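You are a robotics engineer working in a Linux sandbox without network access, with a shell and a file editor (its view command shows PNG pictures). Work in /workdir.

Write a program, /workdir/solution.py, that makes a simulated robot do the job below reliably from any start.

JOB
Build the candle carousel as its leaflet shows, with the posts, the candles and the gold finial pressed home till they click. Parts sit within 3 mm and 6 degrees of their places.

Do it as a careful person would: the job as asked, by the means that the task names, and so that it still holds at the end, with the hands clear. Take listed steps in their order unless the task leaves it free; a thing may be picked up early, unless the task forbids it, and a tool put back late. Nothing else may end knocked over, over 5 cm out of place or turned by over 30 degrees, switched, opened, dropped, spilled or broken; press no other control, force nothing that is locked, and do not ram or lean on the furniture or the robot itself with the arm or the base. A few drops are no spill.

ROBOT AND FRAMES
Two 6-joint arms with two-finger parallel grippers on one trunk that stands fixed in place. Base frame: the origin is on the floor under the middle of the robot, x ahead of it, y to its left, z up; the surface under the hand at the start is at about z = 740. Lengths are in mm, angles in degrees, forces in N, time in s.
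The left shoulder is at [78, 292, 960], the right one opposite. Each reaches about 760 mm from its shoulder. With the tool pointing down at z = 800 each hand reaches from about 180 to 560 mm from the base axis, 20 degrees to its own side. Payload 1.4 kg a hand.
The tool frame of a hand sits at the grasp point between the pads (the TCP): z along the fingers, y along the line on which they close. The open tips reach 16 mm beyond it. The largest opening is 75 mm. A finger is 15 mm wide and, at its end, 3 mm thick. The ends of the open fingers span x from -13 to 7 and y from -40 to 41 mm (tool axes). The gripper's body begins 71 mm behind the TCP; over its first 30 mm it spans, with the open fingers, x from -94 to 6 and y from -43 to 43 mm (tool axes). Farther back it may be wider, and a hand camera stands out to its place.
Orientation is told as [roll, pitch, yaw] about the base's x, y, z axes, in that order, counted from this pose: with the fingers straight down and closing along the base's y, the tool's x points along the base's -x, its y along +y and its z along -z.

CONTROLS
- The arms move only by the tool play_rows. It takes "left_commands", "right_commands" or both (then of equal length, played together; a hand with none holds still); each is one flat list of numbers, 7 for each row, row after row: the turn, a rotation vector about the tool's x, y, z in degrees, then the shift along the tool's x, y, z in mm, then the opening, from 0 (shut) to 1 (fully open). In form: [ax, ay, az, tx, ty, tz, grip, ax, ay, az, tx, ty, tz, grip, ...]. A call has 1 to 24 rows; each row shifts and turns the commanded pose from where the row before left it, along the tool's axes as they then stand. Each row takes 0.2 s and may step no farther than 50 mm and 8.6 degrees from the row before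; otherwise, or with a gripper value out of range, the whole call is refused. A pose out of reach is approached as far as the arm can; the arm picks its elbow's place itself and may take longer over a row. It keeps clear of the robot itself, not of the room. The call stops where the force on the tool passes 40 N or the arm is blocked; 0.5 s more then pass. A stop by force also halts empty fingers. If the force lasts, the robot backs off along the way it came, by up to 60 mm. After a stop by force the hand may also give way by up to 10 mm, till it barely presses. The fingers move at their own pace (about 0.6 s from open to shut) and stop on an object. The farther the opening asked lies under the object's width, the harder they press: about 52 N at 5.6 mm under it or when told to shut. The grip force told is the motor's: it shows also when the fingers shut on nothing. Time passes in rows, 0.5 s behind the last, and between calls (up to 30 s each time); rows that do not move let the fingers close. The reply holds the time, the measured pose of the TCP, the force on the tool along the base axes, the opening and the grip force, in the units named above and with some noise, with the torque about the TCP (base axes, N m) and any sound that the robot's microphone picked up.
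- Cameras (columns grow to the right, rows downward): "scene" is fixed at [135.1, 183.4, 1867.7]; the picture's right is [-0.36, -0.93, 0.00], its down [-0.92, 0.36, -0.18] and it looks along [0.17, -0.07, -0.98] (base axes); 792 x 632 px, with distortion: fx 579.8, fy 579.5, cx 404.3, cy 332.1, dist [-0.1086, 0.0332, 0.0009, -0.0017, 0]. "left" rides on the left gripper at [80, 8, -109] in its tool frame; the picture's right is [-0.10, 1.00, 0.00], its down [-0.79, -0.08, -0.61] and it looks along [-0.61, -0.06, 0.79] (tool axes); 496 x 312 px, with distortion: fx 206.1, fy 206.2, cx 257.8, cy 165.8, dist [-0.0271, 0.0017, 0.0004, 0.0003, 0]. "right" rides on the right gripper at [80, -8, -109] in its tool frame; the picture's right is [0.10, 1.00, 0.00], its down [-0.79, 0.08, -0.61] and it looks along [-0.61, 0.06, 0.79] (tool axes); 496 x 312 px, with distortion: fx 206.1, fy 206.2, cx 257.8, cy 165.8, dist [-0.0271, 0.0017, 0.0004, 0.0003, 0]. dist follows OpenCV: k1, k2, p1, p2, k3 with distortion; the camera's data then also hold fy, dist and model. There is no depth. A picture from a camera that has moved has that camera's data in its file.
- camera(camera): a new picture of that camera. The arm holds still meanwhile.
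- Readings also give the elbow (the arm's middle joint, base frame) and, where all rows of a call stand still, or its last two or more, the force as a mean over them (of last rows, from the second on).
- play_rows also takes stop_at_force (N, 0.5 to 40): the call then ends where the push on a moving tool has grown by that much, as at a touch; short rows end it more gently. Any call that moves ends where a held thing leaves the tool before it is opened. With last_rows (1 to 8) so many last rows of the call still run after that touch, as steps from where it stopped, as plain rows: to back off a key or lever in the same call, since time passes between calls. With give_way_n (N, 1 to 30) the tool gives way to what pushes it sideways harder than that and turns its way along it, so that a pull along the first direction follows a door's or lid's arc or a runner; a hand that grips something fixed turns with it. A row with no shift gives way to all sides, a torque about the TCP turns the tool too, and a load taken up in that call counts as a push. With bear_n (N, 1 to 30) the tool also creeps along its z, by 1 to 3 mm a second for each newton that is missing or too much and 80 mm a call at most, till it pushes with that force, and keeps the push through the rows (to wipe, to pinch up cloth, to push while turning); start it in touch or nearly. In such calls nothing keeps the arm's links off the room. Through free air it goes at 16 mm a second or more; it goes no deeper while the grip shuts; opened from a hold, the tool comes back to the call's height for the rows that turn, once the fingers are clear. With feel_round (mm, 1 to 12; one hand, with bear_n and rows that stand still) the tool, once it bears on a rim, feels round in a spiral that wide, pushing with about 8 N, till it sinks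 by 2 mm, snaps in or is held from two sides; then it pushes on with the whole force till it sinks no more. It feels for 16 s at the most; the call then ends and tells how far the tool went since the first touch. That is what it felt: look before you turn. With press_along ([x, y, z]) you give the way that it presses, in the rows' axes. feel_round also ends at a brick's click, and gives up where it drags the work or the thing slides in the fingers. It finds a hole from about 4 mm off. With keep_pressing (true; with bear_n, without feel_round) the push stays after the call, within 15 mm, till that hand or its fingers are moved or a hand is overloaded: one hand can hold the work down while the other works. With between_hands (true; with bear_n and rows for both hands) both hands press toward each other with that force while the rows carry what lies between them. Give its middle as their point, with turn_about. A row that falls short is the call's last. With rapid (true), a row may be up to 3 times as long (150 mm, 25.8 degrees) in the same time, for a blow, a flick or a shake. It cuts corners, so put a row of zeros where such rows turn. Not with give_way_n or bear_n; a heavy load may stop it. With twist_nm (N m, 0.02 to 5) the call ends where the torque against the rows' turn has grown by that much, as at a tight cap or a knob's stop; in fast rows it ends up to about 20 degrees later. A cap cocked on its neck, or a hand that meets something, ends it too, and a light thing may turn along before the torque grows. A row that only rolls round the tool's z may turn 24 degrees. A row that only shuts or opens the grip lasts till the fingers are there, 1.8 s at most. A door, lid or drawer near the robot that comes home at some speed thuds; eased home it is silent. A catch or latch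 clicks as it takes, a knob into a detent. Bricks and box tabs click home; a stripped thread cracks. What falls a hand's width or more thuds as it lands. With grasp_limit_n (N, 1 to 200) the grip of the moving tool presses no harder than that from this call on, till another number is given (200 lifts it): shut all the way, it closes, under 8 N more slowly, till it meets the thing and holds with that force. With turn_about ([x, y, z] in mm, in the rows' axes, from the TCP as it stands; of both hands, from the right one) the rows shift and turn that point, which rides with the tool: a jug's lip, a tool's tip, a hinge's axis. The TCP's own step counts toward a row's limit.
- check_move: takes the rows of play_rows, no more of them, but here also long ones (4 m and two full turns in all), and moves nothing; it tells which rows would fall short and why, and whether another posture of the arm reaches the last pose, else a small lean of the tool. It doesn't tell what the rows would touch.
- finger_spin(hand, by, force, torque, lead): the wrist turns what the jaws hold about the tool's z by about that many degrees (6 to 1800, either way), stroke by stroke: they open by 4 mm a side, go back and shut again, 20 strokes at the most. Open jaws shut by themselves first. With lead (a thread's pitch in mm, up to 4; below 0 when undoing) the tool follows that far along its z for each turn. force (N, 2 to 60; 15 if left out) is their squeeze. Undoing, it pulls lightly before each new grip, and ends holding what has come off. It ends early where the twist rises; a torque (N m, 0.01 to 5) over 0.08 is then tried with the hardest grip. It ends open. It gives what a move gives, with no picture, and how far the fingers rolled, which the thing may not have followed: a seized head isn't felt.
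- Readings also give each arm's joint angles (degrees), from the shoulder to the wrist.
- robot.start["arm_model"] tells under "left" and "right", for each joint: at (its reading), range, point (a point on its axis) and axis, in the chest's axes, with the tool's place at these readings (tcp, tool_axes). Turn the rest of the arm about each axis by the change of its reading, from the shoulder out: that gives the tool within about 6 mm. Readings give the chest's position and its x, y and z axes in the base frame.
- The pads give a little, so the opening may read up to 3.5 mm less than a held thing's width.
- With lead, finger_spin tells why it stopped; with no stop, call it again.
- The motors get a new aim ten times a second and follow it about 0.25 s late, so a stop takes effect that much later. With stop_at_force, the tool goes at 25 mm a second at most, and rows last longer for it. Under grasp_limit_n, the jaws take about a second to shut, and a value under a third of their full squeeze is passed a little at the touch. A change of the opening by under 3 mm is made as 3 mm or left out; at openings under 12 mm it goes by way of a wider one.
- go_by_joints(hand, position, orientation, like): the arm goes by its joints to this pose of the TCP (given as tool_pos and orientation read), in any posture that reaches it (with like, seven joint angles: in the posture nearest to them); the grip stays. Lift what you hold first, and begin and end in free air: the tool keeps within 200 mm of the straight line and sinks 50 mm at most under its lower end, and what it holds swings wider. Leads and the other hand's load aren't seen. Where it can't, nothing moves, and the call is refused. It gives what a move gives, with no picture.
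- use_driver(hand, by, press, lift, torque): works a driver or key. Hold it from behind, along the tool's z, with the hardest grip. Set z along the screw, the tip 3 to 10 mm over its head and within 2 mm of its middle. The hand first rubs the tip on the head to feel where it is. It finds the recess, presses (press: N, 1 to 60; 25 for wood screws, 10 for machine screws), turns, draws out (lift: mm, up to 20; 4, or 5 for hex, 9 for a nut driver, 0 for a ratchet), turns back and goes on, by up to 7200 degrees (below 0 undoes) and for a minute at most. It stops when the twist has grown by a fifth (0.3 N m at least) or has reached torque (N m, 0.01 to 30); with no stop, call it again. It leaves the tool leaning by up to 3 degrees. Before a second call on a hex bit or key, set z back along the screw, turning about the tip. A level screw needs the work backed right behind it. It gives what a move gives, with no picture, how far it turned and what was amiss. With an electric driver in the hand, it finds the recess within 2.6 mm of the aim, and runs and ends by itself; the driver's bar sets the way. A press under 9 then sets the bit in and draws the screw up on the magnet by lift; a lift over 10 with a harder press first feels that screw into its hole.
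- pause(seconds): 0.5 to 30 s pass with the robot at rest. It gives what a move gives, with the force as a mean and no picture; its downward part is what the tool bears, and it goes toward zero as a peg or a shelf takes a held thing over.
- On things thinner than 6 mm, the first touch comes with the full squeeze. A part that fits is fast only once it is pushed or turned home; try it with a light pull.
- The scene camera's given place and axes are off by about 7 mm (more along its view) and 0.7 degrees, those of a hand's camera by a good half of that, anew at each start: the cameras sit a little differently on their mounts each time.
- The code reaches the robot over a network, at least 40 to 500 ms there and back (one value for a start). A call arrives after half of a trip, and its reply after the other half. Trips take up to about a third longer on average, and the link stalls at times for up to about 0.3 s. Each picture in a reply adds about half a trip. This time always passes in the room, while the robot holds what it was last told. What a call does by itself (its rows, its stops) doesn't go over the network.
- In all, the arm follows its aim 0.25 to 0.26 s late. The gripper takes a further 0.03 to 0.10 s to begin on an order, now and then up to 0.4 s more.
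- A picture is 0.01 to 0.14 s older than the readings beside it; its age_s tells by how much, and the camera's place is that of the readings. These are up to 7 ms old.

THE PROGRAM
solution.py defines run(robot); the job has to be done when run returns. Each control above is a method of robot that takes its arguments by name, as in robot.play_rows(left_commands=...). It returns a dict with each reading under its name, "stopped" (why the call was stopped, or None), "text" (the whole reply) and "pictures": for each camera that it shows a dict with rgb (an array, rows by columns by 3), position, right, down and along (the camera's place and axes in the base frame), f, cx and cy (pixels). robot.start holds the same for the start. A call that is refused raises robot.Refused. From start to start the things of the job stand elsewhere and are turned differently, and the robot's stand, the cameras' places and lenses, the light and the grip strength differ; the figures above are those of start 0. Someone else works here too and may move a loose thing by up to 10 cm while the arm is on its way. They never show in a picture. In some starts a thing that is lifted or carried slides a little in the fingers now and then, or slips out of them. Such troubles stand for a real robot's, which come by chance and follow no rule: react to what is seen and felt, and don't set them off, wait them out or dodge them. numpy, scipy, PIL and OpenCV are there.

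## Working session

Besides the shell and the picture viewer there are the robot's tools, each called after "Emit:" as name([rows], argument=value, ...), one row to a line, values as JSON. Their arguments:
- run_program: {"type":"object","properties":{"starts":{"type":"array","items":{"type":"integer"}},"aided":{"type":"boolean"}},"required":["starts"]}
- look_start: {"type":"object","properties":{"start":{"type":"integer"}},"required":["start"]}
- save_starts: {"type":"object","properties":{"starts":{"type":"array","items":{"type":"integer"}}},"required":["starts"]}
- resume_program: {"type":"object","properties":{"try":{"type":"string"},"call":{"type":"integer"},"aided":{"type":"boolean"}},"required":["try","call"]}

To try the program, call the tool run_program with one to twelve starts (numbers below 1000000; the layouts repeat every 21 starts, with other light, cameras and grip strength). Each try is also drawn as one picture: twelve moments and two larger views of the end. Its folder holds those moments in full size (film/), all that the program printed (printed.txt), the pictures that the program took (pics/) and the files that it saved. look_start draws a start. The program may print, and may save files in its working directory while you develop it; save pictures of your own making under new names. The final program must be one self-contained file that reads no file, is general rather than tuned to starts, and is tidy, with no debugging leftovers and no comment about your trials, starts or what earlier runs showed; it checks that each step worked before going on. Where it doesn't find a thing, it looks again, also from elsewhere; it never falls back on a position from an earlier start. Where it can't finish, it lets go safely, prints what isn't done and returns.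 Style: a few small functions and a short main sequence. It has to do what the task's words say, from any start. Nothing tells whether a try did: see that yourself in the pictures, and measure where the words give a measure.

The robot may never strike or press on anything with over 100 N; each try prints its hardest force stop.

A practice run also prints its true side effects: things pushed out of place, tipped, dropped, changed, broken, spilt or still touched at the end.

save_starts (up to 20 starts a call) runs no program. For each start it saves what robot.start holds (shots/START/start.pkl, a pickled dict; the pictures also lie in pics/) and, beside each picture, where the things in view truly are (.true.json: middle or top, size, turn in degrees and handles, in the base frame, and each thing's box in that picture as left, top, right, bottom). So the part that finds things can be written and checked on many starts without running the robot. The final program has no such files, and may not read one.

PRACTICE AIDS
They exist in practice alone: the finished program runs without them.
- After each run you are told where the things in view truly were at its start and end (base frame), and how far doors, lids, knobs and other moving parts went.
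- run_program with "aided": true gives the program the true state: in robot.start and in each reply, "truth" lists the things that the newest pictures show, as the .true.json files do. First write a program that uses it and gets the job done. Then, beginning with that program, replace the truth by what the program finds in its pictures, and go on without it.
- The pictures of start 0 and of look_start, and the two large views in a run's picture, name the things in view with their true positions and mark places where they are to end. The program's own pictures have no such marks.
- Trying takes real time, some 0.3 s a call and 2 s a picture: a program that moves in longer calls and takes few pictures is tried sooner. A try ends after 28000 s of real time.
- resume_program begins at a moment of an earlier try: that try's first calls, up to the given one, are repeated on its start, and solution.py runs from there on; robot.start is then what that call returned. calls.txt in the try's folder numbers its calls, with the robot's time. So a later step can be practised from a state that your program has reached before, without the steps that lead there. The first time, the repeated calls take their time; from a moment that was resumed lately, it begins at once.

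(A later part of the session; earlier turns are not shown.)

```bash
cd /workdir && cat src/d_vision.py src/e_fit.py src/f_kin.py
```

```text
# ---------------------------------------------------------------- pictures

def ramp(x, low, high):
    return np.clip((x - low) / (high - low), 0, 1)


def stated_pose(data):
    left, _, right = np.linalg.svd(np.array([data["right"], data["down"], data["along"]]).T)
    return pose(data["position"], left @ right)


class Picture:
    """A picture, balanced on the grey table, with a map for each paint of how well the pixels match it.

    tints holds the table's colour in this camera's earlier pictures."""

    def __init__(self, data, tints):
        self.focal = np.array([data["f"], data.get("fy", data["f"])])
        self.centre = np.array([data["cx"], data["cy"]]) - 0.5
        self.lens = np.array(data.get("dist", np.zeros(5)), float)
        self.stated = stated_pose(data)
        self.size = np.array(data["rgb"].shape[1::-1])
        rgb = data["rgb"].astype(np.float32)
        grey = self.table_grey(rgb)
        tints.append(grey / grey[1])
        self.rgb = rgb / np.float32(grey[1] * np.median(tints, axis=0))
        self.light = self.rgb ** 2
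        hue, sat, val = cv2.split(cv2.cvtColor(self.rgb, cv2.COLOR_RGB2HSV))
        hue = (hue + 60) % 360 - 60
        yellow = ramp(hue, 27, 32) * ramp(hue, 68, 55) * ramp(val, 0.05, 0.16)
        self.paints = np.array([
            ramp(hue, -22, -12) * ramp(hue, 20, 12) * ramp(sat, 0.3, 0.55) * ramp(val, 0.05, 0.18),
            ramp(hue, 60, 90) * ramp(hue, 175, 155) * ramp(sat, 0.12, 0.28) * ramp(val * sat, 0.02, 0.06),
            ramp(hue, 10, 18) * ramp(hue, 35, 30) * ramp(sat, 0.2, 0.42) * ramp(val, 1.15, 0.95) * ramp(val, 0.04, 0.1),
            yellow * ramp(sat + 0.25 * np.minimum(val, 1), 0.35, 0.5) * ramp(sat + 0.4 * val, 1.2, 1.05),
            yellow * ramp(sat + 0.4 * val, 0.7, 0.98),
            ramp(val, 0.5, 0.25) * ramp(val * sat, 0.16, 0.07),
            ramp(val, 1.0, 0.0),
            ramp(sat, 0.3, 0.15) * ramp(val, 0.3, 0.55),
        ], np.float32)
        self.dark = ramp(val, 0.45, 0.18)

    def table_grey(self, rgb):
        spots = np.mgrid[200:660:10, -500:600:10, TABLE:TABLE + 1].reshape(3, -1).T
        spots = carry(inv(self.stated), spots)
        pixels = self.project(spots[spots[:, 2] > 30])
        pixels = pixels[self.inside(pixels)].astype(int)
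        for colours in (rgb[pixels[:, 1], pixels[:, 0]], rgb.reshape(-1, 3)[::7]):
            grey = colours[(colours.max(1) > 85) & (np.ptp(colours, axis=1) < 0.24 * colours.max(1))]
            if len(grey) > 60:
                return np.median(grey, axis=0)
        return np.float32([170, 170, 170])

    def project(self, points):
        """Pixels of points that are given in the camera's frame."""
        x, y = (points[:, :2] / np.maximum(points[:, 2:], 1)).T
        k1, k2, p1, p2, _ = self.lens
        r = np.minimum(x * x + y * y, 4)
        scale = 1 + k1 * r + k2 * r * r
        return np.c_[x * scale + 2 * p1 * x * y + p2 * (r + 2 * x * x),
                     y * scale + 2 * p2 * x * y + p1 * (r + 2 * y * y)] * self.focal + self.centre

    def rays(self, pixels):
        flat = (np.array(pixels, float).reshape(-1, 1, 2) - self.centre) / self.focal
        flat = cv2.undistortPoints(flat, np.eye(3), self.lens).reshape(-1, 2)
        return unit(np.c_[flat, np.ones(len(flat))])

    def inside(self, pixels, margin=1):
        return ((pixels >= margin) & (pixels <= self.size - 1 - margin)).all(-1)


def look_up(image, pixels, how=cv2.INTER_LINEAR):
    pixels = pixels.astype(np.float32)
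    return cv2.remap(image, pixels[..., 0], pixels[..., 1], how, borderMode=cv2.BORDER_REPLICATE)


def first_hit(bodies, rays):
    """Distance, paint and normal of what rays from the camera meet among (shape, pose in the camera)."""
    far, paint, normal = np.full(len(rays), np.inf), np.full(len(rays), -1), np.zeros((len(rays), 3))
    for shape, T in bodies:
        middle = carry(T, shape.middle)
        near = np.flatnonzero(middle @ middle - np.maximum(rays @ middle, 0) ** 2 < shape.radius ** 2)
        if len(near):
            t, p, n = shape.cast(inv(T)[:3, 3], rays[near] @ T[:3, :3])
            hit = t < far[near]
            far[near[hit]], paint[near[hit]], normal[near[hit]] = t[hit], p[hit], n[hit] @ T[:3, :3].T
    return far, paint, normal


class Outline:
    """The edges that a shape at pose T in the camera should show among the other bodies."""

    def __init__(self, picture, shape, T, others=(), up=None, spacing=2.5):
        step = spacing * np.linalg.norm(carry(T, shape.middle)) / picture.focal[0]
        points, tangents, inward = shape.borders(inv(T)[:3, 3], step)
        seen = carry(T, points)
        keep = picture.inside(picture.project(seen), 3) & (seen[:, 2] > 15)
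        points, seen = points[keep], seen[keep]
        tangents, inward = tangents[keep] @ T[:3, :3].T, inward[keep] @ T[:3, :3].T
        rays, distance = unit(seen), np.linalg.norm(seen, axis=1)
        out = unit(np.cross(rays, tangents))
        out *= -np.sign((out * inward).sum(1, keepdims=True)) / picture.focal[0]
        far, paint, normal = first_hit([(shape, T)], unit(rays - 0.1 * out))
        _, beyond, beyond_normal = first_hit([(shape, T), *others], unit(rays + 0.1 * out))
        shade = (beyond_normal - normal) @ (T[:3, 2] if up is None else up)
        mirrored = (paint == BRASS) & (beyond == RED)
        keep = (abs(far - distance) < 3) & (paint != PLAIN) & ((beyond != paint) | (shade > 0.7)) & ~mirrored
        for side in (-1.5, 2.5):
            keep &= first_hit(others, unit(rays + side * out))[0] > distance - 1
        self.points, self.shaded = points[keep], (beyond == paint)[keep]
        self.paint = np.where(self.shaded, HOLE, paint[keep])
        self.pixels, self.dim = picture.project(seen[keep]), 0.7 * (np.linalg.norm(carry(T, shape.middle)) < 230)
        along = unit(picture.project((seen + 0.1 * tangents)[keep]) - self.pixels)
        across = np.c_[along[:, 1], -along[:, 0]]
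        self.normals = across * np.sign((across * (picture.project((seen + distance[:, None] * out)[keep])
                                                   - self.pixels)).sum(1, keepdims=True))

    def contrast(self, picture, pixels, reach):
        """How much better the picture matches each edge's paint just inside these pixels than outside;
        and how well it matches on both sides."""
        step, both = np.zeros((2, *pixels.shape[:2]), np.float32)
        for paint in np.unique(self.paint):
            ours = self.paint == paint
            sides = [pixels[ours] + way * reach * self.normals[ours, None] for way in (-1, 1)]
            image = -2.7 * picture.rgb[..., 1] if paint == HOLE else picture.paints[paint]
            inner, outer = (look_up(image, side) for side in sides)
            step[ours], both[ours] = inner - outer, np.clip(np.minimum(inner, outer), 0, 1)
            if paint in (RED, GREEN, PINE, BRASS):
                deeper = sides[0] - 0.6 * self.normals[ours, None]
                shadow = look_up(picture.dark, deeper) - np.maximum(outer, look_up(picture.dark, sides[1]))
                step[ours] += self.dim * np.maximum(shadow, 0)
        return np.clip(1.5 * step, -1, 1), both

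    def candidates(self, picture, reach, count=4):
        """For each edge point the likeliest edges along its normal: offsets in pixels, and qualities."""
        offsets = np.arange(-reach - 1.5, reach + 1.6, 0.25)
        lines = self.pixels[:, None] + offsets[:, None] * self.normals[:, None]
        aside = np.c_[self.normals[:, 1], -self.normals[:, 0]][:, None]
        colours = sum(look_up(picture.light, lines + k * aside, cv2.INTER_CUBIC) for k in (-0.7, 0, 0.7)) / 3
        slope = 4 * np.linalg.norm(gaussian_filter1d(colours, 1.5, axis=1, order=1), axis=2)
        before, here, after = slope[:, :-2], slope[:, 1:-1], slope[:, 2:]
        level = np.sqrt(np.maximum(colours[:, 1:-1].max(2), 1e-3))
        step, both = self.contrast(picture, lines[:, 1:-1], 1.3)
        quality = ((here > before) & (here >= after)) * ramp(here / (level * (0.5 + 1.5 * level)), 0.035, 0.15) \
            * np.maximum(step, 0.3 * both)
        exact = offsets[1:-1] + 0.125 * (before - after) / np.minimum(before - 2 * here + after, -1e-9)
        best = np.argsort(-quality, axis=1)[:, :count]
        quality = np.take_along_axis(quality, best, 1)
        return np.where(quality > 0, np.take_along_axis(exact, best, 1), 0), quality

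    def rates(self, picture, T):
        """Pixels that each edge point moves along its normal per unit of nudge to T."""
        arms = self.points @ T[:3, :3].T
        seen = arms + T[:3, 3]
        shift = np.array([((picture.project(seen + 0.1 * axis) - picture.project(seen)) * self.normals).sum(1) * 10
                          for axis in np.eye(3)]).T
        return np.c_[shift, np.cross(arms, shift)]


def slide_to_match(picture, outline, T, spread):
    """T, changed within its spread so that the whole outline matches the picture best; and how well it does."""
    arm = outline.points.mean(0) @ T[:3, :3].T
    here = picture.project((T[:3, 3] + arm)[None])[0]
    moves = np.array([picture.project((T[:3, 3] + arm + v[:3] + np.cross(v[3:], arm))[None])[0] - here
                      for v in np.eye(6) * 1e-3]).T * 1e3
    in_picture = moves @ spread @ moves.T + np.eye(2) * 0.5
    reach = np.minimum(3.5 * np.sqrt(np.diag(in_picture)), 70).astype(int)
    stride = 1 if reach.prod() < 400 else 2
    shifts = np.mgrid[-reach[0]:reach[0] + 1:stride, -reach[1]:reach[1] + 1:stride].reshape(2, -1).T
    cost = (shifts @ np.linalg.inv(in_picture) * shifts).sum(1)
    shifts, cost = shifts[cost < 14], cost[cost < 14]
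    match = outline.contrast(picture, outline.pixels[:, None] + shifts, 2.0)[0].mean(0)
    best = shifts[np.argmax(match - 0.008 * cost)]
    return nudged(T, spread @ moves.T @ np.linalg.solve(in_picture, best) * (reach.max() > 3)), match.max()


def fit_outline(picture, shape, expected, spread, others=(), up=None):
    """Fits a shape that is expected at a pose in the camera, with this covariance, to the picture's edges.

    Gives None if too little is in view; else the pose, the edges' information matrix and gradient at that
    pose, and the share of the expected edges that was found."""
    outline = Outline(picture, shape, expected, others, up, 4.0)
    if len(outline.points) < 8:
        return None
    T = slide_to_match(picture, outline, expected, spread)[0]
    prior = np.linalg.inv(spread + np.diag([1e-3] * 3 + [1e-7] * 3))
    rates = outline.rates(picture, expected)
    doubt = np.sqrt(np.percentile((rates @ spread * rates).sum(1), 80))
    for reach, widths in ((9, (4, 3, 2.2)), (5, (2.2, 1.6, 1.2)), (3, (1.2, 0.9, 0.7)), (2, (0.6, 0.5, 0.45))):
        if widths[0] > max(2 * doubt, 1.3):
            continue
        outline = Outline(picture, shape, T, others, up)
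        if len(outline.points) < 12:
            return None
        offsets, quality = outline.candidates(picture, reach)
        rates = np.c_[outline.rates(picture, T), ~outline.shaded]
        off, step = np.r_[gap(expected, T), 0], np.zeros(7)
        stiffness = np.diag([0.0] * 6 + [1 / EDGE_BIAS ** 2])
        stiffness[:6, :6] = prior
        for width in np.repeat(widths, 2):
            belief = quality * np.exp(-0.5 * ((offsets - (rates @ step)[:, None]) / width) ** 2)
            belief /= belief.sum(1, keepdims=True) + 0.25
            weight = 1 / (max(width, EDGE_NOISE) ** 2 * (1 + belief.sum() / EDGE_COUNT))
            information = weight * (rates.T * belief.sum(1)) @ rates
            pull = weight * rates.T @ (belief * offsets).sum(1)
            step = np.linalg.solve(information + stiffness, pull - stiffness @ off)
        T = nudged(T, step[:6])
    pull -= information[:, :6] @ step[:6]
    share = information[:6, 6] / (information[6, 6] + stiffness[6, 6])
    telling = 1 - 0.8 * outline.contrast(picture, outline.pixels[:, None], 2.0)[1][:, 0]
    found = (belief.sum(1) > 0.4) @ telling / telling.sum()
    return T, information[:6, :6] - np.outer(share, information[6, :6]), pull[:6] - share * pull[6], found


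EDGE_NOISE, EDGE_BIAS, EDGE_COUNT = 0.45, 0.2, 60


# ---------------------------------------------------------------- the arms' geometry

SIDES = ("left", "right")
SHOULDERS = {"left": np.array([60.0, 300, 960]), "right": np.array([60.0, -300, 960])}
WRIST_TO_TCP = np.array([44, 0, 166.3])
DOWNWARD = np.diag([-1.0, 1, -1])
JOINT_RANGE = np.array([[-148, -88, -66, -178, -88, -118], [148, 118, 85, -2, 88, 118]]) * DEG
WRIST_FOLD = 40 * DEG
BACKLASH = np.array([0.16, 0.02, 0, 0, 0.06, 0.03]) * DEG
FRICTION = np.array([0.22, 0.8, 0.45, 0.38, 0.38, 0.45]) * DEG
STIFFNESS = np.array([80, 80, 80, 12, 10, 10]) * 1000.0


def forward(q):
    """The tool's pose from the shoulder at these joint angles."""
    plane, pitch = rz(q[0]), ry(q[1] + q[2] + q[3])
    wrist = plane @ ([20, 0, 0] + ry(q[1])[:, 2] * 264 + ry(q[1] + q[2]) @ [245, 0, 60] - pitch[:, 2] * 74)
    R = plane @ pitch @ rx(q[4]) @ rz(q[5]) @ DOWNWARD
    return pose(wrist + R @ WRIST_TO_TCP, R)


def inverse(T):
    """Joint angles for a pose from the shoulder; the elbow is straight where that lies too far."""
    wrist = T[:3, 3] - T[:3, :3] @ WRIST_TO_TCP
    bearing = np.arctan2(wrist[1], wrist[0])
    M = rz(-bearing) @ T[:3, :3] @ DOWNWARD
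    pitch = np.arctan2(M[0, 2], M[2, 2])
    x, z = np.hypot(*wrist[:2]) - 20 + 74 * np.sin(pitch), wrist[2] + 74 * np.cos(pitch)
    span, forearm = np.hypot(x, z), np.hypot(245, 60)
    upper = np.arctan2(x, z) - np.arccos(np.clip((264 ** 2 + span ** 2 - forearm ** 2) / (528 * span), -1, 1))
    elbow = np.arctan2(60, 245) - np.arctan2(z - 264 * np.cos(upper), x - 264 * np.sin(upper)) - upper
    return np.array([bearing, upper, elbow, pitch - upper - elbow, -np.arcsin(np.clip(M[1, 2], -1, 1)),
                     np.arctan2(M[1, 0], M[1, 1])])


def margin(q):
    """How many degrees the joints stay off their stops, and the wrist from folding too far."""
    return min((q - JOINT_RANGE[0]).min(), (JOINT_RANGE[1] - q).min(), WRIST_FOLD + q[2] - q[3]) / DEG


def deflection(q, force, point):
    """How far the joints' aim must lead for the tool to exert a force at a point of its frame."""
    places = [carry(forward(q + step), point) for step in np.eye(6) * 1e-4]
    return (places - carry(forward(q), point)) @ force * 1e4 / STIFFNESS


def leverage(q):
    """How far ahead of each joint the weight beyond it hangs, in metres."""
    elbow = 0.264 * np.sin(q[1])
    forearm = 0.245 * np.cos(q[1] + q[2]) + 0.06 * np.sin(q[1] + q[2])
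    hand = -0.18 * np.sin(q[1] + q[2] + q[3]) * np.cos(q[4])
    return np.array([0, 3.4 * elbow + 2.2 * forearm + 1.4 * hand, 2.2 * forearm + 1.4 * hand, 1.4 * hand, 0, 0])


def facing(yaw, tilt):
    """The tool's axes with the fingers leaning forward from straight down by tilt, toward yaw."""
    return rz(yaw) @ ry(-tilt) @ DOWNWARD


def stride(p, q):
    """About how far the hand goes between two sets of joint angles, in mm."""
    return np.linalg.norm((q - p) * [450, 450, 400, 280, 250, 250], axis=-1)


def tool_reading(reply, side):
    roll, pitch, yaw = np.array(reply[side + "_orientation"]) * DEG
    return pose(reply[side + "_tool_pos"] - SHOULDERS[side], rz(yaw) @ ry(pitch) @ rx(roll) @ DOWNWARD)
```

```bash
cd /workdir && cat src/g_world.py src/h_arm.py src/i_room.py
```

```text
# ---------------------------------------------------------------- what is known of the world

def doubts(shift, tilt=0.0, spin=0.0):
    """Standard deviations of a nudge: shift in mm (one or three), tilt and spin in degrees."""
    return np.r_[np.ones(3) * shift, np.array([tilt, tilt, spin]) * DEG]


def kind(name):
    return name.split()[0]


class World:
    """A Kalman filter over the poses of parts and cameras and the errors of the arms.

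    Every frame has a parent, an anchor pose in it and a nudge to that pose, which is part of the state."""

    def __init__(self, start):
        self.state, self.covariance = np.zeros(0), np.zeros((0, 0))
        self.rows, self.parent, self.anchor = {}, {}, {}
        self.joints, self.hands, self.stated_mount, self.handled = {}, {}, {}, set()
        self.tints = {camera: [] for camera in start["pictures"]}
        for camera, data in start["pictures"].items():
            Picture(data, self.tints[camera])
        self.put("scene camera", None, stated_pose(start["pictures"]["scene"]), SCENE_DOUBT)
        for side in SIDES:
            model = start["arm_model"][side]
            tool = pose(model["tcp"] + 960 * UP, turn(turn_of(np.array(model["tool_axes"]).T @ DOWNWARD)) @ DOWNWARD)
            self.stated_mount[side] = inv(tool) @ stated_pose(start["pictures"][side])
            self.put(side + " shoulder", None, pose(SHOULDERS[side] - 8 * UP, ry(-0.8 * DEG)), doubts([18, 12, 6], 0.5))
            self.reset(side + " offsets", np.array([1, 1, 1, 4, 3.5, 3.5]) * DEG)
            self.reset(side + " sag", np.array([0, 0.5, 0.5, 0.8, 0, 0]) * DEG)
            self.reset(side + " play", PLAY)
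            self.put(side, side + " shoulder", np.eye(4), doubts(1.5, 0.2, 0.2))
            self.put(side + " camera", side, self.stated_mount[side], doubts(3.5, 0.4, 0.4))
            self.joints[side] = inverse(tool_reading(start, side))
            self.hands[side] = hand_shape(side, start[side + "_opening"])

    def reset(self, name, deviations):
        if name not in self.rows:
            self.rows[name] = np.arange(6) + len(self.state)
            self.state, self.covariance = np.pad(self.state, (0, 6)), np.pad(self.covariance, (0, 6))
        rows = self.rows[name]
        self.state[rows] = self.covariance[rows] = self.covariance[:, rows] = 0
        self.covariance[rows, rows] = deviations ** 2

    def loosen(self, name, deviations, pivot=np.zeros(3), axes=np.eye(3)):
        """Doubts a pose more, along some axes; the thing is taken to turn about the pivot, given from its origin."""
        spread = np.kron(np.eye(2), axes) * deviations
        spread[:3, 3:] = np.cross(pivot, spread[3:, 3:].T).T
        self.covariance[np.ix_(self.rows[name], self.rows[name])] += spread @ spread.T

    def put(self, name, parent, local, deviations):
        self.parent[name], self.anchor[name] = parent, local
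        self.reset(name, deviations)

    def arm_moved(self, side, joints):
        """Takes new joint angles; the farther the arm went, the less is known of the play in its joints."""
        kept = np.exp(-np.abs(joints - self.joints[side]).max() / (6 * DEG))
        rows = self.rows[side + " play"]
        self.state[rows] *= kept
        self.covariance[rows] *= kept
        self.covariance[:, rows] *= kept
        self.loosen(side + " play", PLAY * np.sqrt(1 - kept ** 2))
        self.joints[side] = joints

    def bend(self, side, q, state):
        part = [state[self.rows[side + name]] for name in (" offsets", " play", " sag")]
        return part[0] + part[1] + part[2] * leverage(q)

    def pose(self, name, state=None):
        if name is None:
            return np.eye(4)
        state = self.state if state is None else state
        local = nudged(self.anchor[name], state[self.rows[name]])
        if name in SIDES:
            local = forward(self.joints[name] + self.bend(name, self.joints[name], state)) @ local
        return self.pose(self.parent[name], state) @ local

    def relative(self, frame, name, state=None):
        return inv(self.pose(frame, state)) @ self.pose(name, state)

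    def solve(self, side, T):
        """Joint readings at which the tool truly has pose T."""
        flange = inv(self.pose(side + " shoulder")) @ T @ inv(nudged(self.anchor[side], self.state[self.rows[side]]))
        q = inverse(flange)
        return q - self.bend(side, q, self.state)

    def tool_at(self, side, q):
        """The tool's true pose at these joint readings."""
        return self.pose(side + " shoulder") @ forward(q + self.bend(side, q, self.state)) \
            @ nudged(self.anchor[side], self.state[self.rows[side]])

    def chain(self, name):
        if name is None:
            return []
        errors = [name + part for part in (" offsets", " play", " sag")] if name in SIDES else []
        return [name] + errors + self.chain(self.parent[name])

    def sensitivity(self, frame, name, state, about):
        """The nudge from the pose `about` to the pose of name in frame, and its derivative by the state."""
        now = gap(about, self.relative(frame, name, state))
        slope = np.zeros((6, len(state)))
        for block in set(self.chain(frame)) ^ set(self.chain(name)):
            for row in self.rows[block]:
                if self.covariance[row, row] > 0:
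                    moved = state.copy()
                    moved[row] += 1e-4
                    slope[:, row] = (gap(about, self.relative(frame, name, moved)) - now) * 1e4
        return now, slope

    def spread(self, frame, name):
        slope = self.sensitivity(frame, name, self.state, self.relative(frame, name))[1]
        return slope @ self.covariance @ slope.T

    def learn(self, frame, name, measured, information, pull):
        """Takes in a measurement of the pose of name in frame."""
        state = self.state
        for _ in range(3):
            off, slope = self.sensitivity(frame, name, state, measured)
            shared = self.covariance @ slope.T
            gain = shared @ np.linalg.inv(np.eye(6) + information @ slope @ shared)
            before, state = state, self.state + gain @ (pull - information @ (off + slope @ (self.state - state)))
            if np.abs(slope[3:] @ (state - before)).max() < 0.3 * DEG:
                break
        self.state = state
        self.covariance -= gain @ information @ shared.T
        self.covariance = (self.covariance + self.covariance.T) / 2

    def things(self):
        return [name for name in self.parent if kind(name) in SHAPES]

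    def shape(self, name):
        return self.hands[name] if name in SIDES else SHAPES[kind(name)]

    def children(self, parent):
        return [name for name in self.things() if self.parent[name] == parent]

    def occupied(self, parent, place):
        return any(np.linalg.norm(self.anchor[name][:3, 3] - place) < 8 for name in self.children(parent))

    def forget(self, name):
        for child in self.children(name):
            self.forget(child)
        del self.parent[name]

    def bodies(self, camera, *but):
        """The shapes of the hands and of all things but some, with their poses in a camera."""
        eye = inv(self.pose(camera))
        return [(self.shape(name), eye @ self.pose(name)) for name in self.things() + list(SIDES) if name not in but]

    def riders(self, name):
        return [other for other in self.things() if name in self.chain(other)[1:]]

    def fit(self, picture, camera, name):
        """Fits a thing's outline to a picture, near where it is believed to be."""
        return fit_outline(picture, self.shape(name), self.relative(camera, name), self.spread(camera, name),
                           self.bodies(camera, name), self.pose(camera)[2, :3])

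    def allow_slip(self, name):
        """Doubts a thing's pose by as much as it may have slid since it was last seen."""
        parent = self.parent[name]
        if parent in SIDES:
            up, across = unit(self.pose(parent)[2, :3] * [1, 0, 1]), np.array([0, 1, 0])
            self.loosen(name, np.r_[1.2, 0.3, 4, np.array([1, 6, 1]) * DEG],
                        -self.anchor[name][:3, 3], np.c_[np.cross(across, up), across, up])
        elif parent is None:
            self.loosen(name, doubts([3, 3, 0], 0, 3))
        elif name in ("turntable", "fan"):
            self.loosen(name, doubts(0.15, 0.8, 3))

    def observe(self, picture, camera, name):
        """Learns from a thing in a picture. Gives the share of its outline that was found, None if out of view.

        The thing is taken to have slid only if the picture clearly says so."""
        firm, spread = self.covariance.copy(), self.spread(camera, name)
        unmoved = self.parent[name] in SIDES and self.fit(picture, camera, name)
        self.allow_slip(name)
        fit = self.fit(picture, camera, name)
        if unmoved and (not fit or fit[3] < unmoved[3] + 0.06):
            fit, self.covariance = unmoved, firm
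        if fit and fit[3] >= FOUND:
            off = gap(fit[0], self.relative(camera, name))
            if evidence(off, self.spread(camera, name), *fit[1:3]) < evidence(off, spread, *fit[1:3]) + 2.5:
                self.covariance = firm
            self.learn(camera, name, *fit[:3])
        else:
            self.covariance = firm
        return fit and fit[3]


def evidence(off, spread, information, pull):
    """How well a measurement agrees with a belief that lies off from it by so much, as a logarithm."""
    blend, slope = np.eye(6) + spread @ information, pull - information @ off
    return (pull + slope) @ off / 2 + (slope @ np.linalg.solve(blend, spread @ slope) - np.linalg.slogdet(blend)[1]) / 2


FOUND = 0.45
SCENE_DOUBT = doubts(8, 0.7, 0.7)
PLAY = np.array([0.08, 0.06, 0.07, 0.08, 0.06, 0.1]) * DEG


# ---------------------------------------------------------------- moving an arm

def eased(length, step):
    """The shares of a way for rows of about this step, slowing down at the end."""
    count = int(length / step) + 1
    return np.r_[1:count, count - np.array([0.4, 0.1, 0] if length > 10 * count else [0])] / count


class Arm:
    """Moves one arm to true poses, making up for the friction, backlash and softness of its joints."""

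    def __init__(self, robot, world, side):
        self.robot, self.world, self.side = robot, world, side
        self.motors = inverse(tool_reading(robot.start, side))
        self.slack, self.way = np.zeros(6), np.zeros(6)
        self.lag = np.c_[FRICTION, np.zeros((6, 2))]
        self.doubt = np.array([np.diag([0.2 * f, 0.1 * DEG, 0.25 * DEG]) ** 2 for f in FRICTION])
        self.opening = self.width = 75.0
        self.reply, self.aim, self.clicked = robot.start, None, False
        self.take_stand()

    def pose(self):
        return self.world.pose(self.side)

    def take_stand(self):
        """Makes the pose that the arm is in its aim."""
        reading = tool_reading(self.reply, self.side)
        self.note(self.robot.go_by_joints(hand=self.side, position=list(self.reply[self.side + "_tool_pos"]),
                                          orientation=list(self.reply[self.side + "_orientation"])))
        self.aim, self.way = reading, np.zeros(6)

    def track(self, motors):
        self.slack = np.clip(self.slack - (motors - self.motors), -BACKLASH, BACKLASH)
        self.motors = motors

    def read(self, tool):
        self.track(inverse(tool))
        self.world.arm_moved(self.side, self.motors + self.slack)

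    def listen(self, reply):
        self.clicked |= any(sound in line for line in reply["text"].splitlines() if line.startswith("heard")
                            for sound in ("snap", "click"))
        return reply

    def note(self, reply):
        self.reply, self.width = self.listen(reply), reply[self.side + "_opening"]
        self.read(tool_reading(reply, self.side))
        self.world.hands[self.side] = hand_shape(self.side, round(self.width * 4) / 4)

    def play(self, aims):
        """Sends the tool's aim through these poses, a row for each."""
        rows = []
        for aim in aims:
            start, change = self.aim, gap(self.aim, aim)
            count = int(max(np.linalg.norm(change[:3]) / 49, np.linalg.norm(change[3:]) / (8.4 * DEG))) + 1
            for share in np.arange(1, count + 1) / count:
                step, self.aim = inv(self.aim) @ nudged(start, change * share), nudged(start, change * share)
                rows += [*(turn_of(step[:3, :3]) / DEG), *step[:3, 3], self.opening / 75]
        for first in range(0, len(rows), 7 * 24):
            commands = [float(v) for v in rows[first:first + 7 * 24]]
            self.note(self.robot.play_rows(**{self.side + "_commands": commands}))
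            astray = self.reply["stopped"] or "out of reach" in self.reply["text"]
            if astray:
                break
        reply = self.reply
        if astray:
            self.take_stand()
        return reply

    def grip(self, opening):
        self.opening = opening
        return self.play([self.aim])

    def lag_rates(self, q):
        """What the joints' lag behind their aim depends on: way of motion, a constant, and the weight they bear."""
        return np.c_[self.way, np.ones(6), leverage(q)]

    def follow(self, path, forces=None, point=np.zeros(3), rest=1):
        """Moves the joints through a path of angles, exerting these forces at a point of the tool's frame."""
        links, slack, aims = self.motors + self.slack, self.slack, []
        self.way = np.zeros(6)
        for number, q in enumerate(path):
            moving = np.abs(q - links) > 0.1 * DEG
            self.way, links = np.where(moving, np.sign(q - links), self.way), np.where(moving, q, links)
            aim = q + np.where(self.way, self.way * BACKLASH, -slack) + (self.lag * self.lag_rates(q)).sum(1)
            if forces is not None:
                aim += deflection(q, forces[number], point)
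            aims.append(forward(np.clip(aim, JOINT_RANGE[0] + DEG, JOINT_RANGE[1] - DEG)))
            self.track(links - np.where(self.way, -self.way * BACKLASH, slack))
        return self.play(aims + aims[-1:] * rest)

    def creep(self, joint, angle):
        """Turns one joint slowly by a small angle, while friction holds the others."""
        aim, start = inverse(self.aim) - 0.4 * self.way * self.lag[:, 0], self.motors + self.slack
        self.way = np.eye(6)[joint] * np.sign(angle)
        ends = start + self.way * BACKLASH + (self.lag * self.lag_rates(start)).sum(1)
        first, aims = min(1, 0.11 * DEG / abs(angle)), []
        for share in (0, 0.5, 0.8, 1, 1):
            aim[joint] = ends[joint] + angle * (first + share * (1 - first))
            aims.append(forward(aim))
        return self.play(aims)

    def relax(self):
        """Stops pushing on whatever the hand touches."""
        self.follow([self.motors + self.slack])

    def learn_lag(self):
        """Learns from how far the joints stayed behind their aim after a free move."""
        rates = self.lag_rates(self.motors)
        surprise = inverse(self.aim) - self.motors - (self.lag * rates).sum(1)
        for joint in np.flatnonzero((self.way != 0) & (np.abs(surprise) < 1.2 * DEG)):
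            self.doubt[joint] += np.eye(3) * (0.015 * DEG) ** 2
            shared = self.doubt[joint] @ rates[joint]
            gain = shared / (rates[joint] @ shared + (0.2 * DEG) ** 2)
            self.lag[joint] += gain * surprise[joint]
            self.doubt[joint] -= np.outer(gain, shared)

    def line(self, goal, step):
        """Joint angles on the straight way to a pose."""
        here, end = self.pose(), self.world.solve(self.side, goal)
        return [self.world.solve(self.side, nudged(here, gap(here, goal) * share))
                for share in eased(stride(self.motors, end), step)]

    def move(self, goal, step):
        """A straight move through free air."""
        reply = self.follow(self.line(goal, step))
        self.learn_lag()
        return reply

    def glide(self, stops, step):
        """A move through free air by way of some sets of joint angles."""
        reply = self.follow([p + share * (q - p) for p, q in zip([self.motors, *stops], stops)
                             for share in eased(stride(p, q), step)])
        self.learn_lag()
        return reply

    def picture(self):
        """A picture from the hand's camera, taken at rest."""
        for _ in range(3):
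            data = self.listen(self.robot.camera(camera=self.side))["pictures"][self.side]
            picture = Picture(data, self.world.tints[self.side])
            before = forward(self.motors)
            self.read(pose(-SHOULDERS[self.side]) @ picture.stated @ inv(self.world.stated_mount[self.side]))
            if np.linalg.norm(gap(before, forward(self.motors)) * doubts(1, 200 / DEG, 200 / DEG)) < 1.2:
                break
        return picture


# ---------------------------------------------------------------- keeping clear

PLATFORM = np.mgrid[90:151:15, -425:426:10, 853:894:20].reshape(3, -1).T
LEAFLET_FOOT, LEAFLET_LEAN = 615.0, 0.5


def links(q, T, side):
    """The arm's links and the camera as capsules (end, end, radius), for joint angles q and tool pose T."""
    wrist = carry(T, -WRIST_TO_TCP)
    pitch, forearm = rz(q[0]) @ ry(q[1] + q[2] + q[3]), rz(q[0]) @ ry(q[1] + q[2])
    knuckle = wrist + 74 * pitch[:, 2]
    camera = carry(T, [87, 8 if side == "left" else -8, -119])
    return [(wrist, wrist + 55 * pitch[:, 0], 44), (wrist, knuckle, 44), (knuckle, knuckle - forearm @ [245, 0, 30], 48),
            (camera, camera, 25), (camera, carry(T, [-20, 0, -135]), 8)]


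def distance_to(capsule, points):
    a, b, radius = capsule
    share = np.clip((points - a) @ (b - a) / ((b - a) @ (b - a) + 1e-9), 0, 1)
    return np.linalg.norm(points - a - share[:, None] * (b - a), axis=1) - radius


class Room:
    """The things round an arm, as points on their surfaces."""

    def __init__(self, world, side, reach=0.0, floor=TABLE, changed=None):
        """reach: the leaflet stands beyond this x. changed: other poses for some things."""
        self.world, self.side, self.floor = world, side, floor
        self.wall = max(LEAFLET_FOOT, reach)
        poses = {name: world.pose(name) for name in world.things() if side not in world.chain(name)} | (changed or {})
        self.points = np.vstack([carry(T, world.shape(name).skin) for name, T in poses.items()]
                                + [PLATFORM + world.pose(side + " shoulder")[:3, 3] - SHOULDERS[side]])
        self.tree = cKDTree(self.points)

    def free(self, points):
        """How far points are from the table and from the leaning leaflet."""
        return np.minimum(points[:, 2] - self.floor,
                          (self.wall + LEAFLET_LEAN * (points[:, 2] - TABLE) - points[:, 0]) / np.hypot(1, LEAFLET_LEAN))

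    def reserve(self, T):
        """Joint angles for tool pose T, and how many degrees they stay off their stops."""
        q = self.world.solve(self.side, T)
        return q, min(margin(q), margin(q + self.world.bend(self.side, q, self.world.state)))

    def clearance(self, T, hand, load=(), tips=0.0):
        """The least gap, up to 30 mm, between the room and the arm with its load; negative if T is out of reach.

        The fingertips count as farther from the table by tips."""
        q, reserve = self.reserve(T)
        if reserve < 3:
            return reserve - 100
        corners, capsules = carry(T, hand.extent), links(q, T, self.side)
        gaps = [30, self.free(corners + np.outer(hand.extent[:, 2] > -20, tips * UP)).min()]
        if len(load):
            gaps += [self.free(carry(T, load)).min(), self.tree.query(carry(T, load), distance_upper_bound=30)[0].min()]
        for a, b, radius in capsules:
            near = self.points[self.tree.query_ball_point((a + b) / 2, np.linalg.norm(b - a) / 2 + radius + 30)]
            gaps += [self.free(np.array([a, b])).min() - radius, distance_to((a, b, radius), near).min(initial=30)]
        near = carry(inv(T), self.points[self.tree.query_ball_point(carry(T, hand.middle), hand.radius + 30)])
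        near = near[(abs(near - hand.middle) < hand.extent.max(0) - hand.middle + 30).all(1)]
        return min(gaps + [(near @ planes[:, :3].T + planes[:, 3]).max(1).min(initial=30) for planes, _ in hand.hulls])

    def within_reach(self, T):
        """Tool pose T, or one near it with the wrist bent no farther than it can."""
        q = self.reserve(T)[0]
        limit = min(JOINT_RANGE[1, 3], WRIST_FOLD + q[2]) - max(0, self.world.bend(self.side, q, self.world.state)[3])
        q[3] = min(q[3], limit - 6 * DEG)
        return self.world.tool_at(self.side, q)

    def exits(self, T):
        """Joint angles at tool pose T, and at places behind and above it."""
        places = [T] + [self.within_reach(lifted(T @ pose([0, 0, -back]), up))
                        for back, up in product((0, 40, 90), (0, 35, 75, 130, 200)) if back or up]
        bearing = self.reserve(T)[0][0]
        return [self.reserve(X)[0] for X in places] + [inverse(pose(rz(bearing) @ [out, 0, up], facing(bearing, 25 * DEG)))
                                                       for out, up in product((300, 380, 460), (20, 90))]

    def route(self, a, b, hand, load=()):
        """Joint angles that lead from pose a to pose b round whatever stands between, or None.

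        Near a and b the way may be as narrow as it is there."""
        ends = [(T[:3, 3], self.clearance(T, hand, load)) for T in (a, b)]
        stops = np.array(self.exits(a) + self.exits(b)[::-1])

        def passable(q, berth):
            T = self.world.tool_at(self.side, q)
            return self.clearance(T, hand, load) >= min(
                berth, *(narrow - 3 + 0.15 * max(0, np.linalg.norm(T[:3, 3] - place) - 60) for place, narrow in ends))

        def joined(i, j, berth):
            shares = np.linspace(0, 1, int(stride(stops[i], stops[j]) / 12) + 3)[1:-1]
            return all(passable(stops[i] + share * (stops[j] - stops[i]), berth)
                       for share in sorted(shares, key=lambda share: share * 7.3 % 1))

        for berth in (28, 15, 5) if ends[1][1] > -50 else ():
            if joined(0, -1, berth):
                return stops[-1:]
            usable = [True] + [passable(q, berth) for q in stops[1:-1]] + [True]
            lengths, checked = (stride(stops[:, None], stops) + 30) * np.outer(usable, usable), set()
            while (after := dijkstra(lengths, indices=len(stops) - 1, return_predecessors=True)[1])[0] >= 0:
                way = [0]
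                while after[way[-1]] >= 0:
                    way.append(after[way[-1]])
                for i, j in zip(way, way[1:]):
                    if (i, j) not in checked and not joined(i, j, berth):
                        lengths[i, j] = lengths[j, i] = 0
                        break
                    checked.add((i, j))
                else:
                    return stops[way[1:]]
        return None
```

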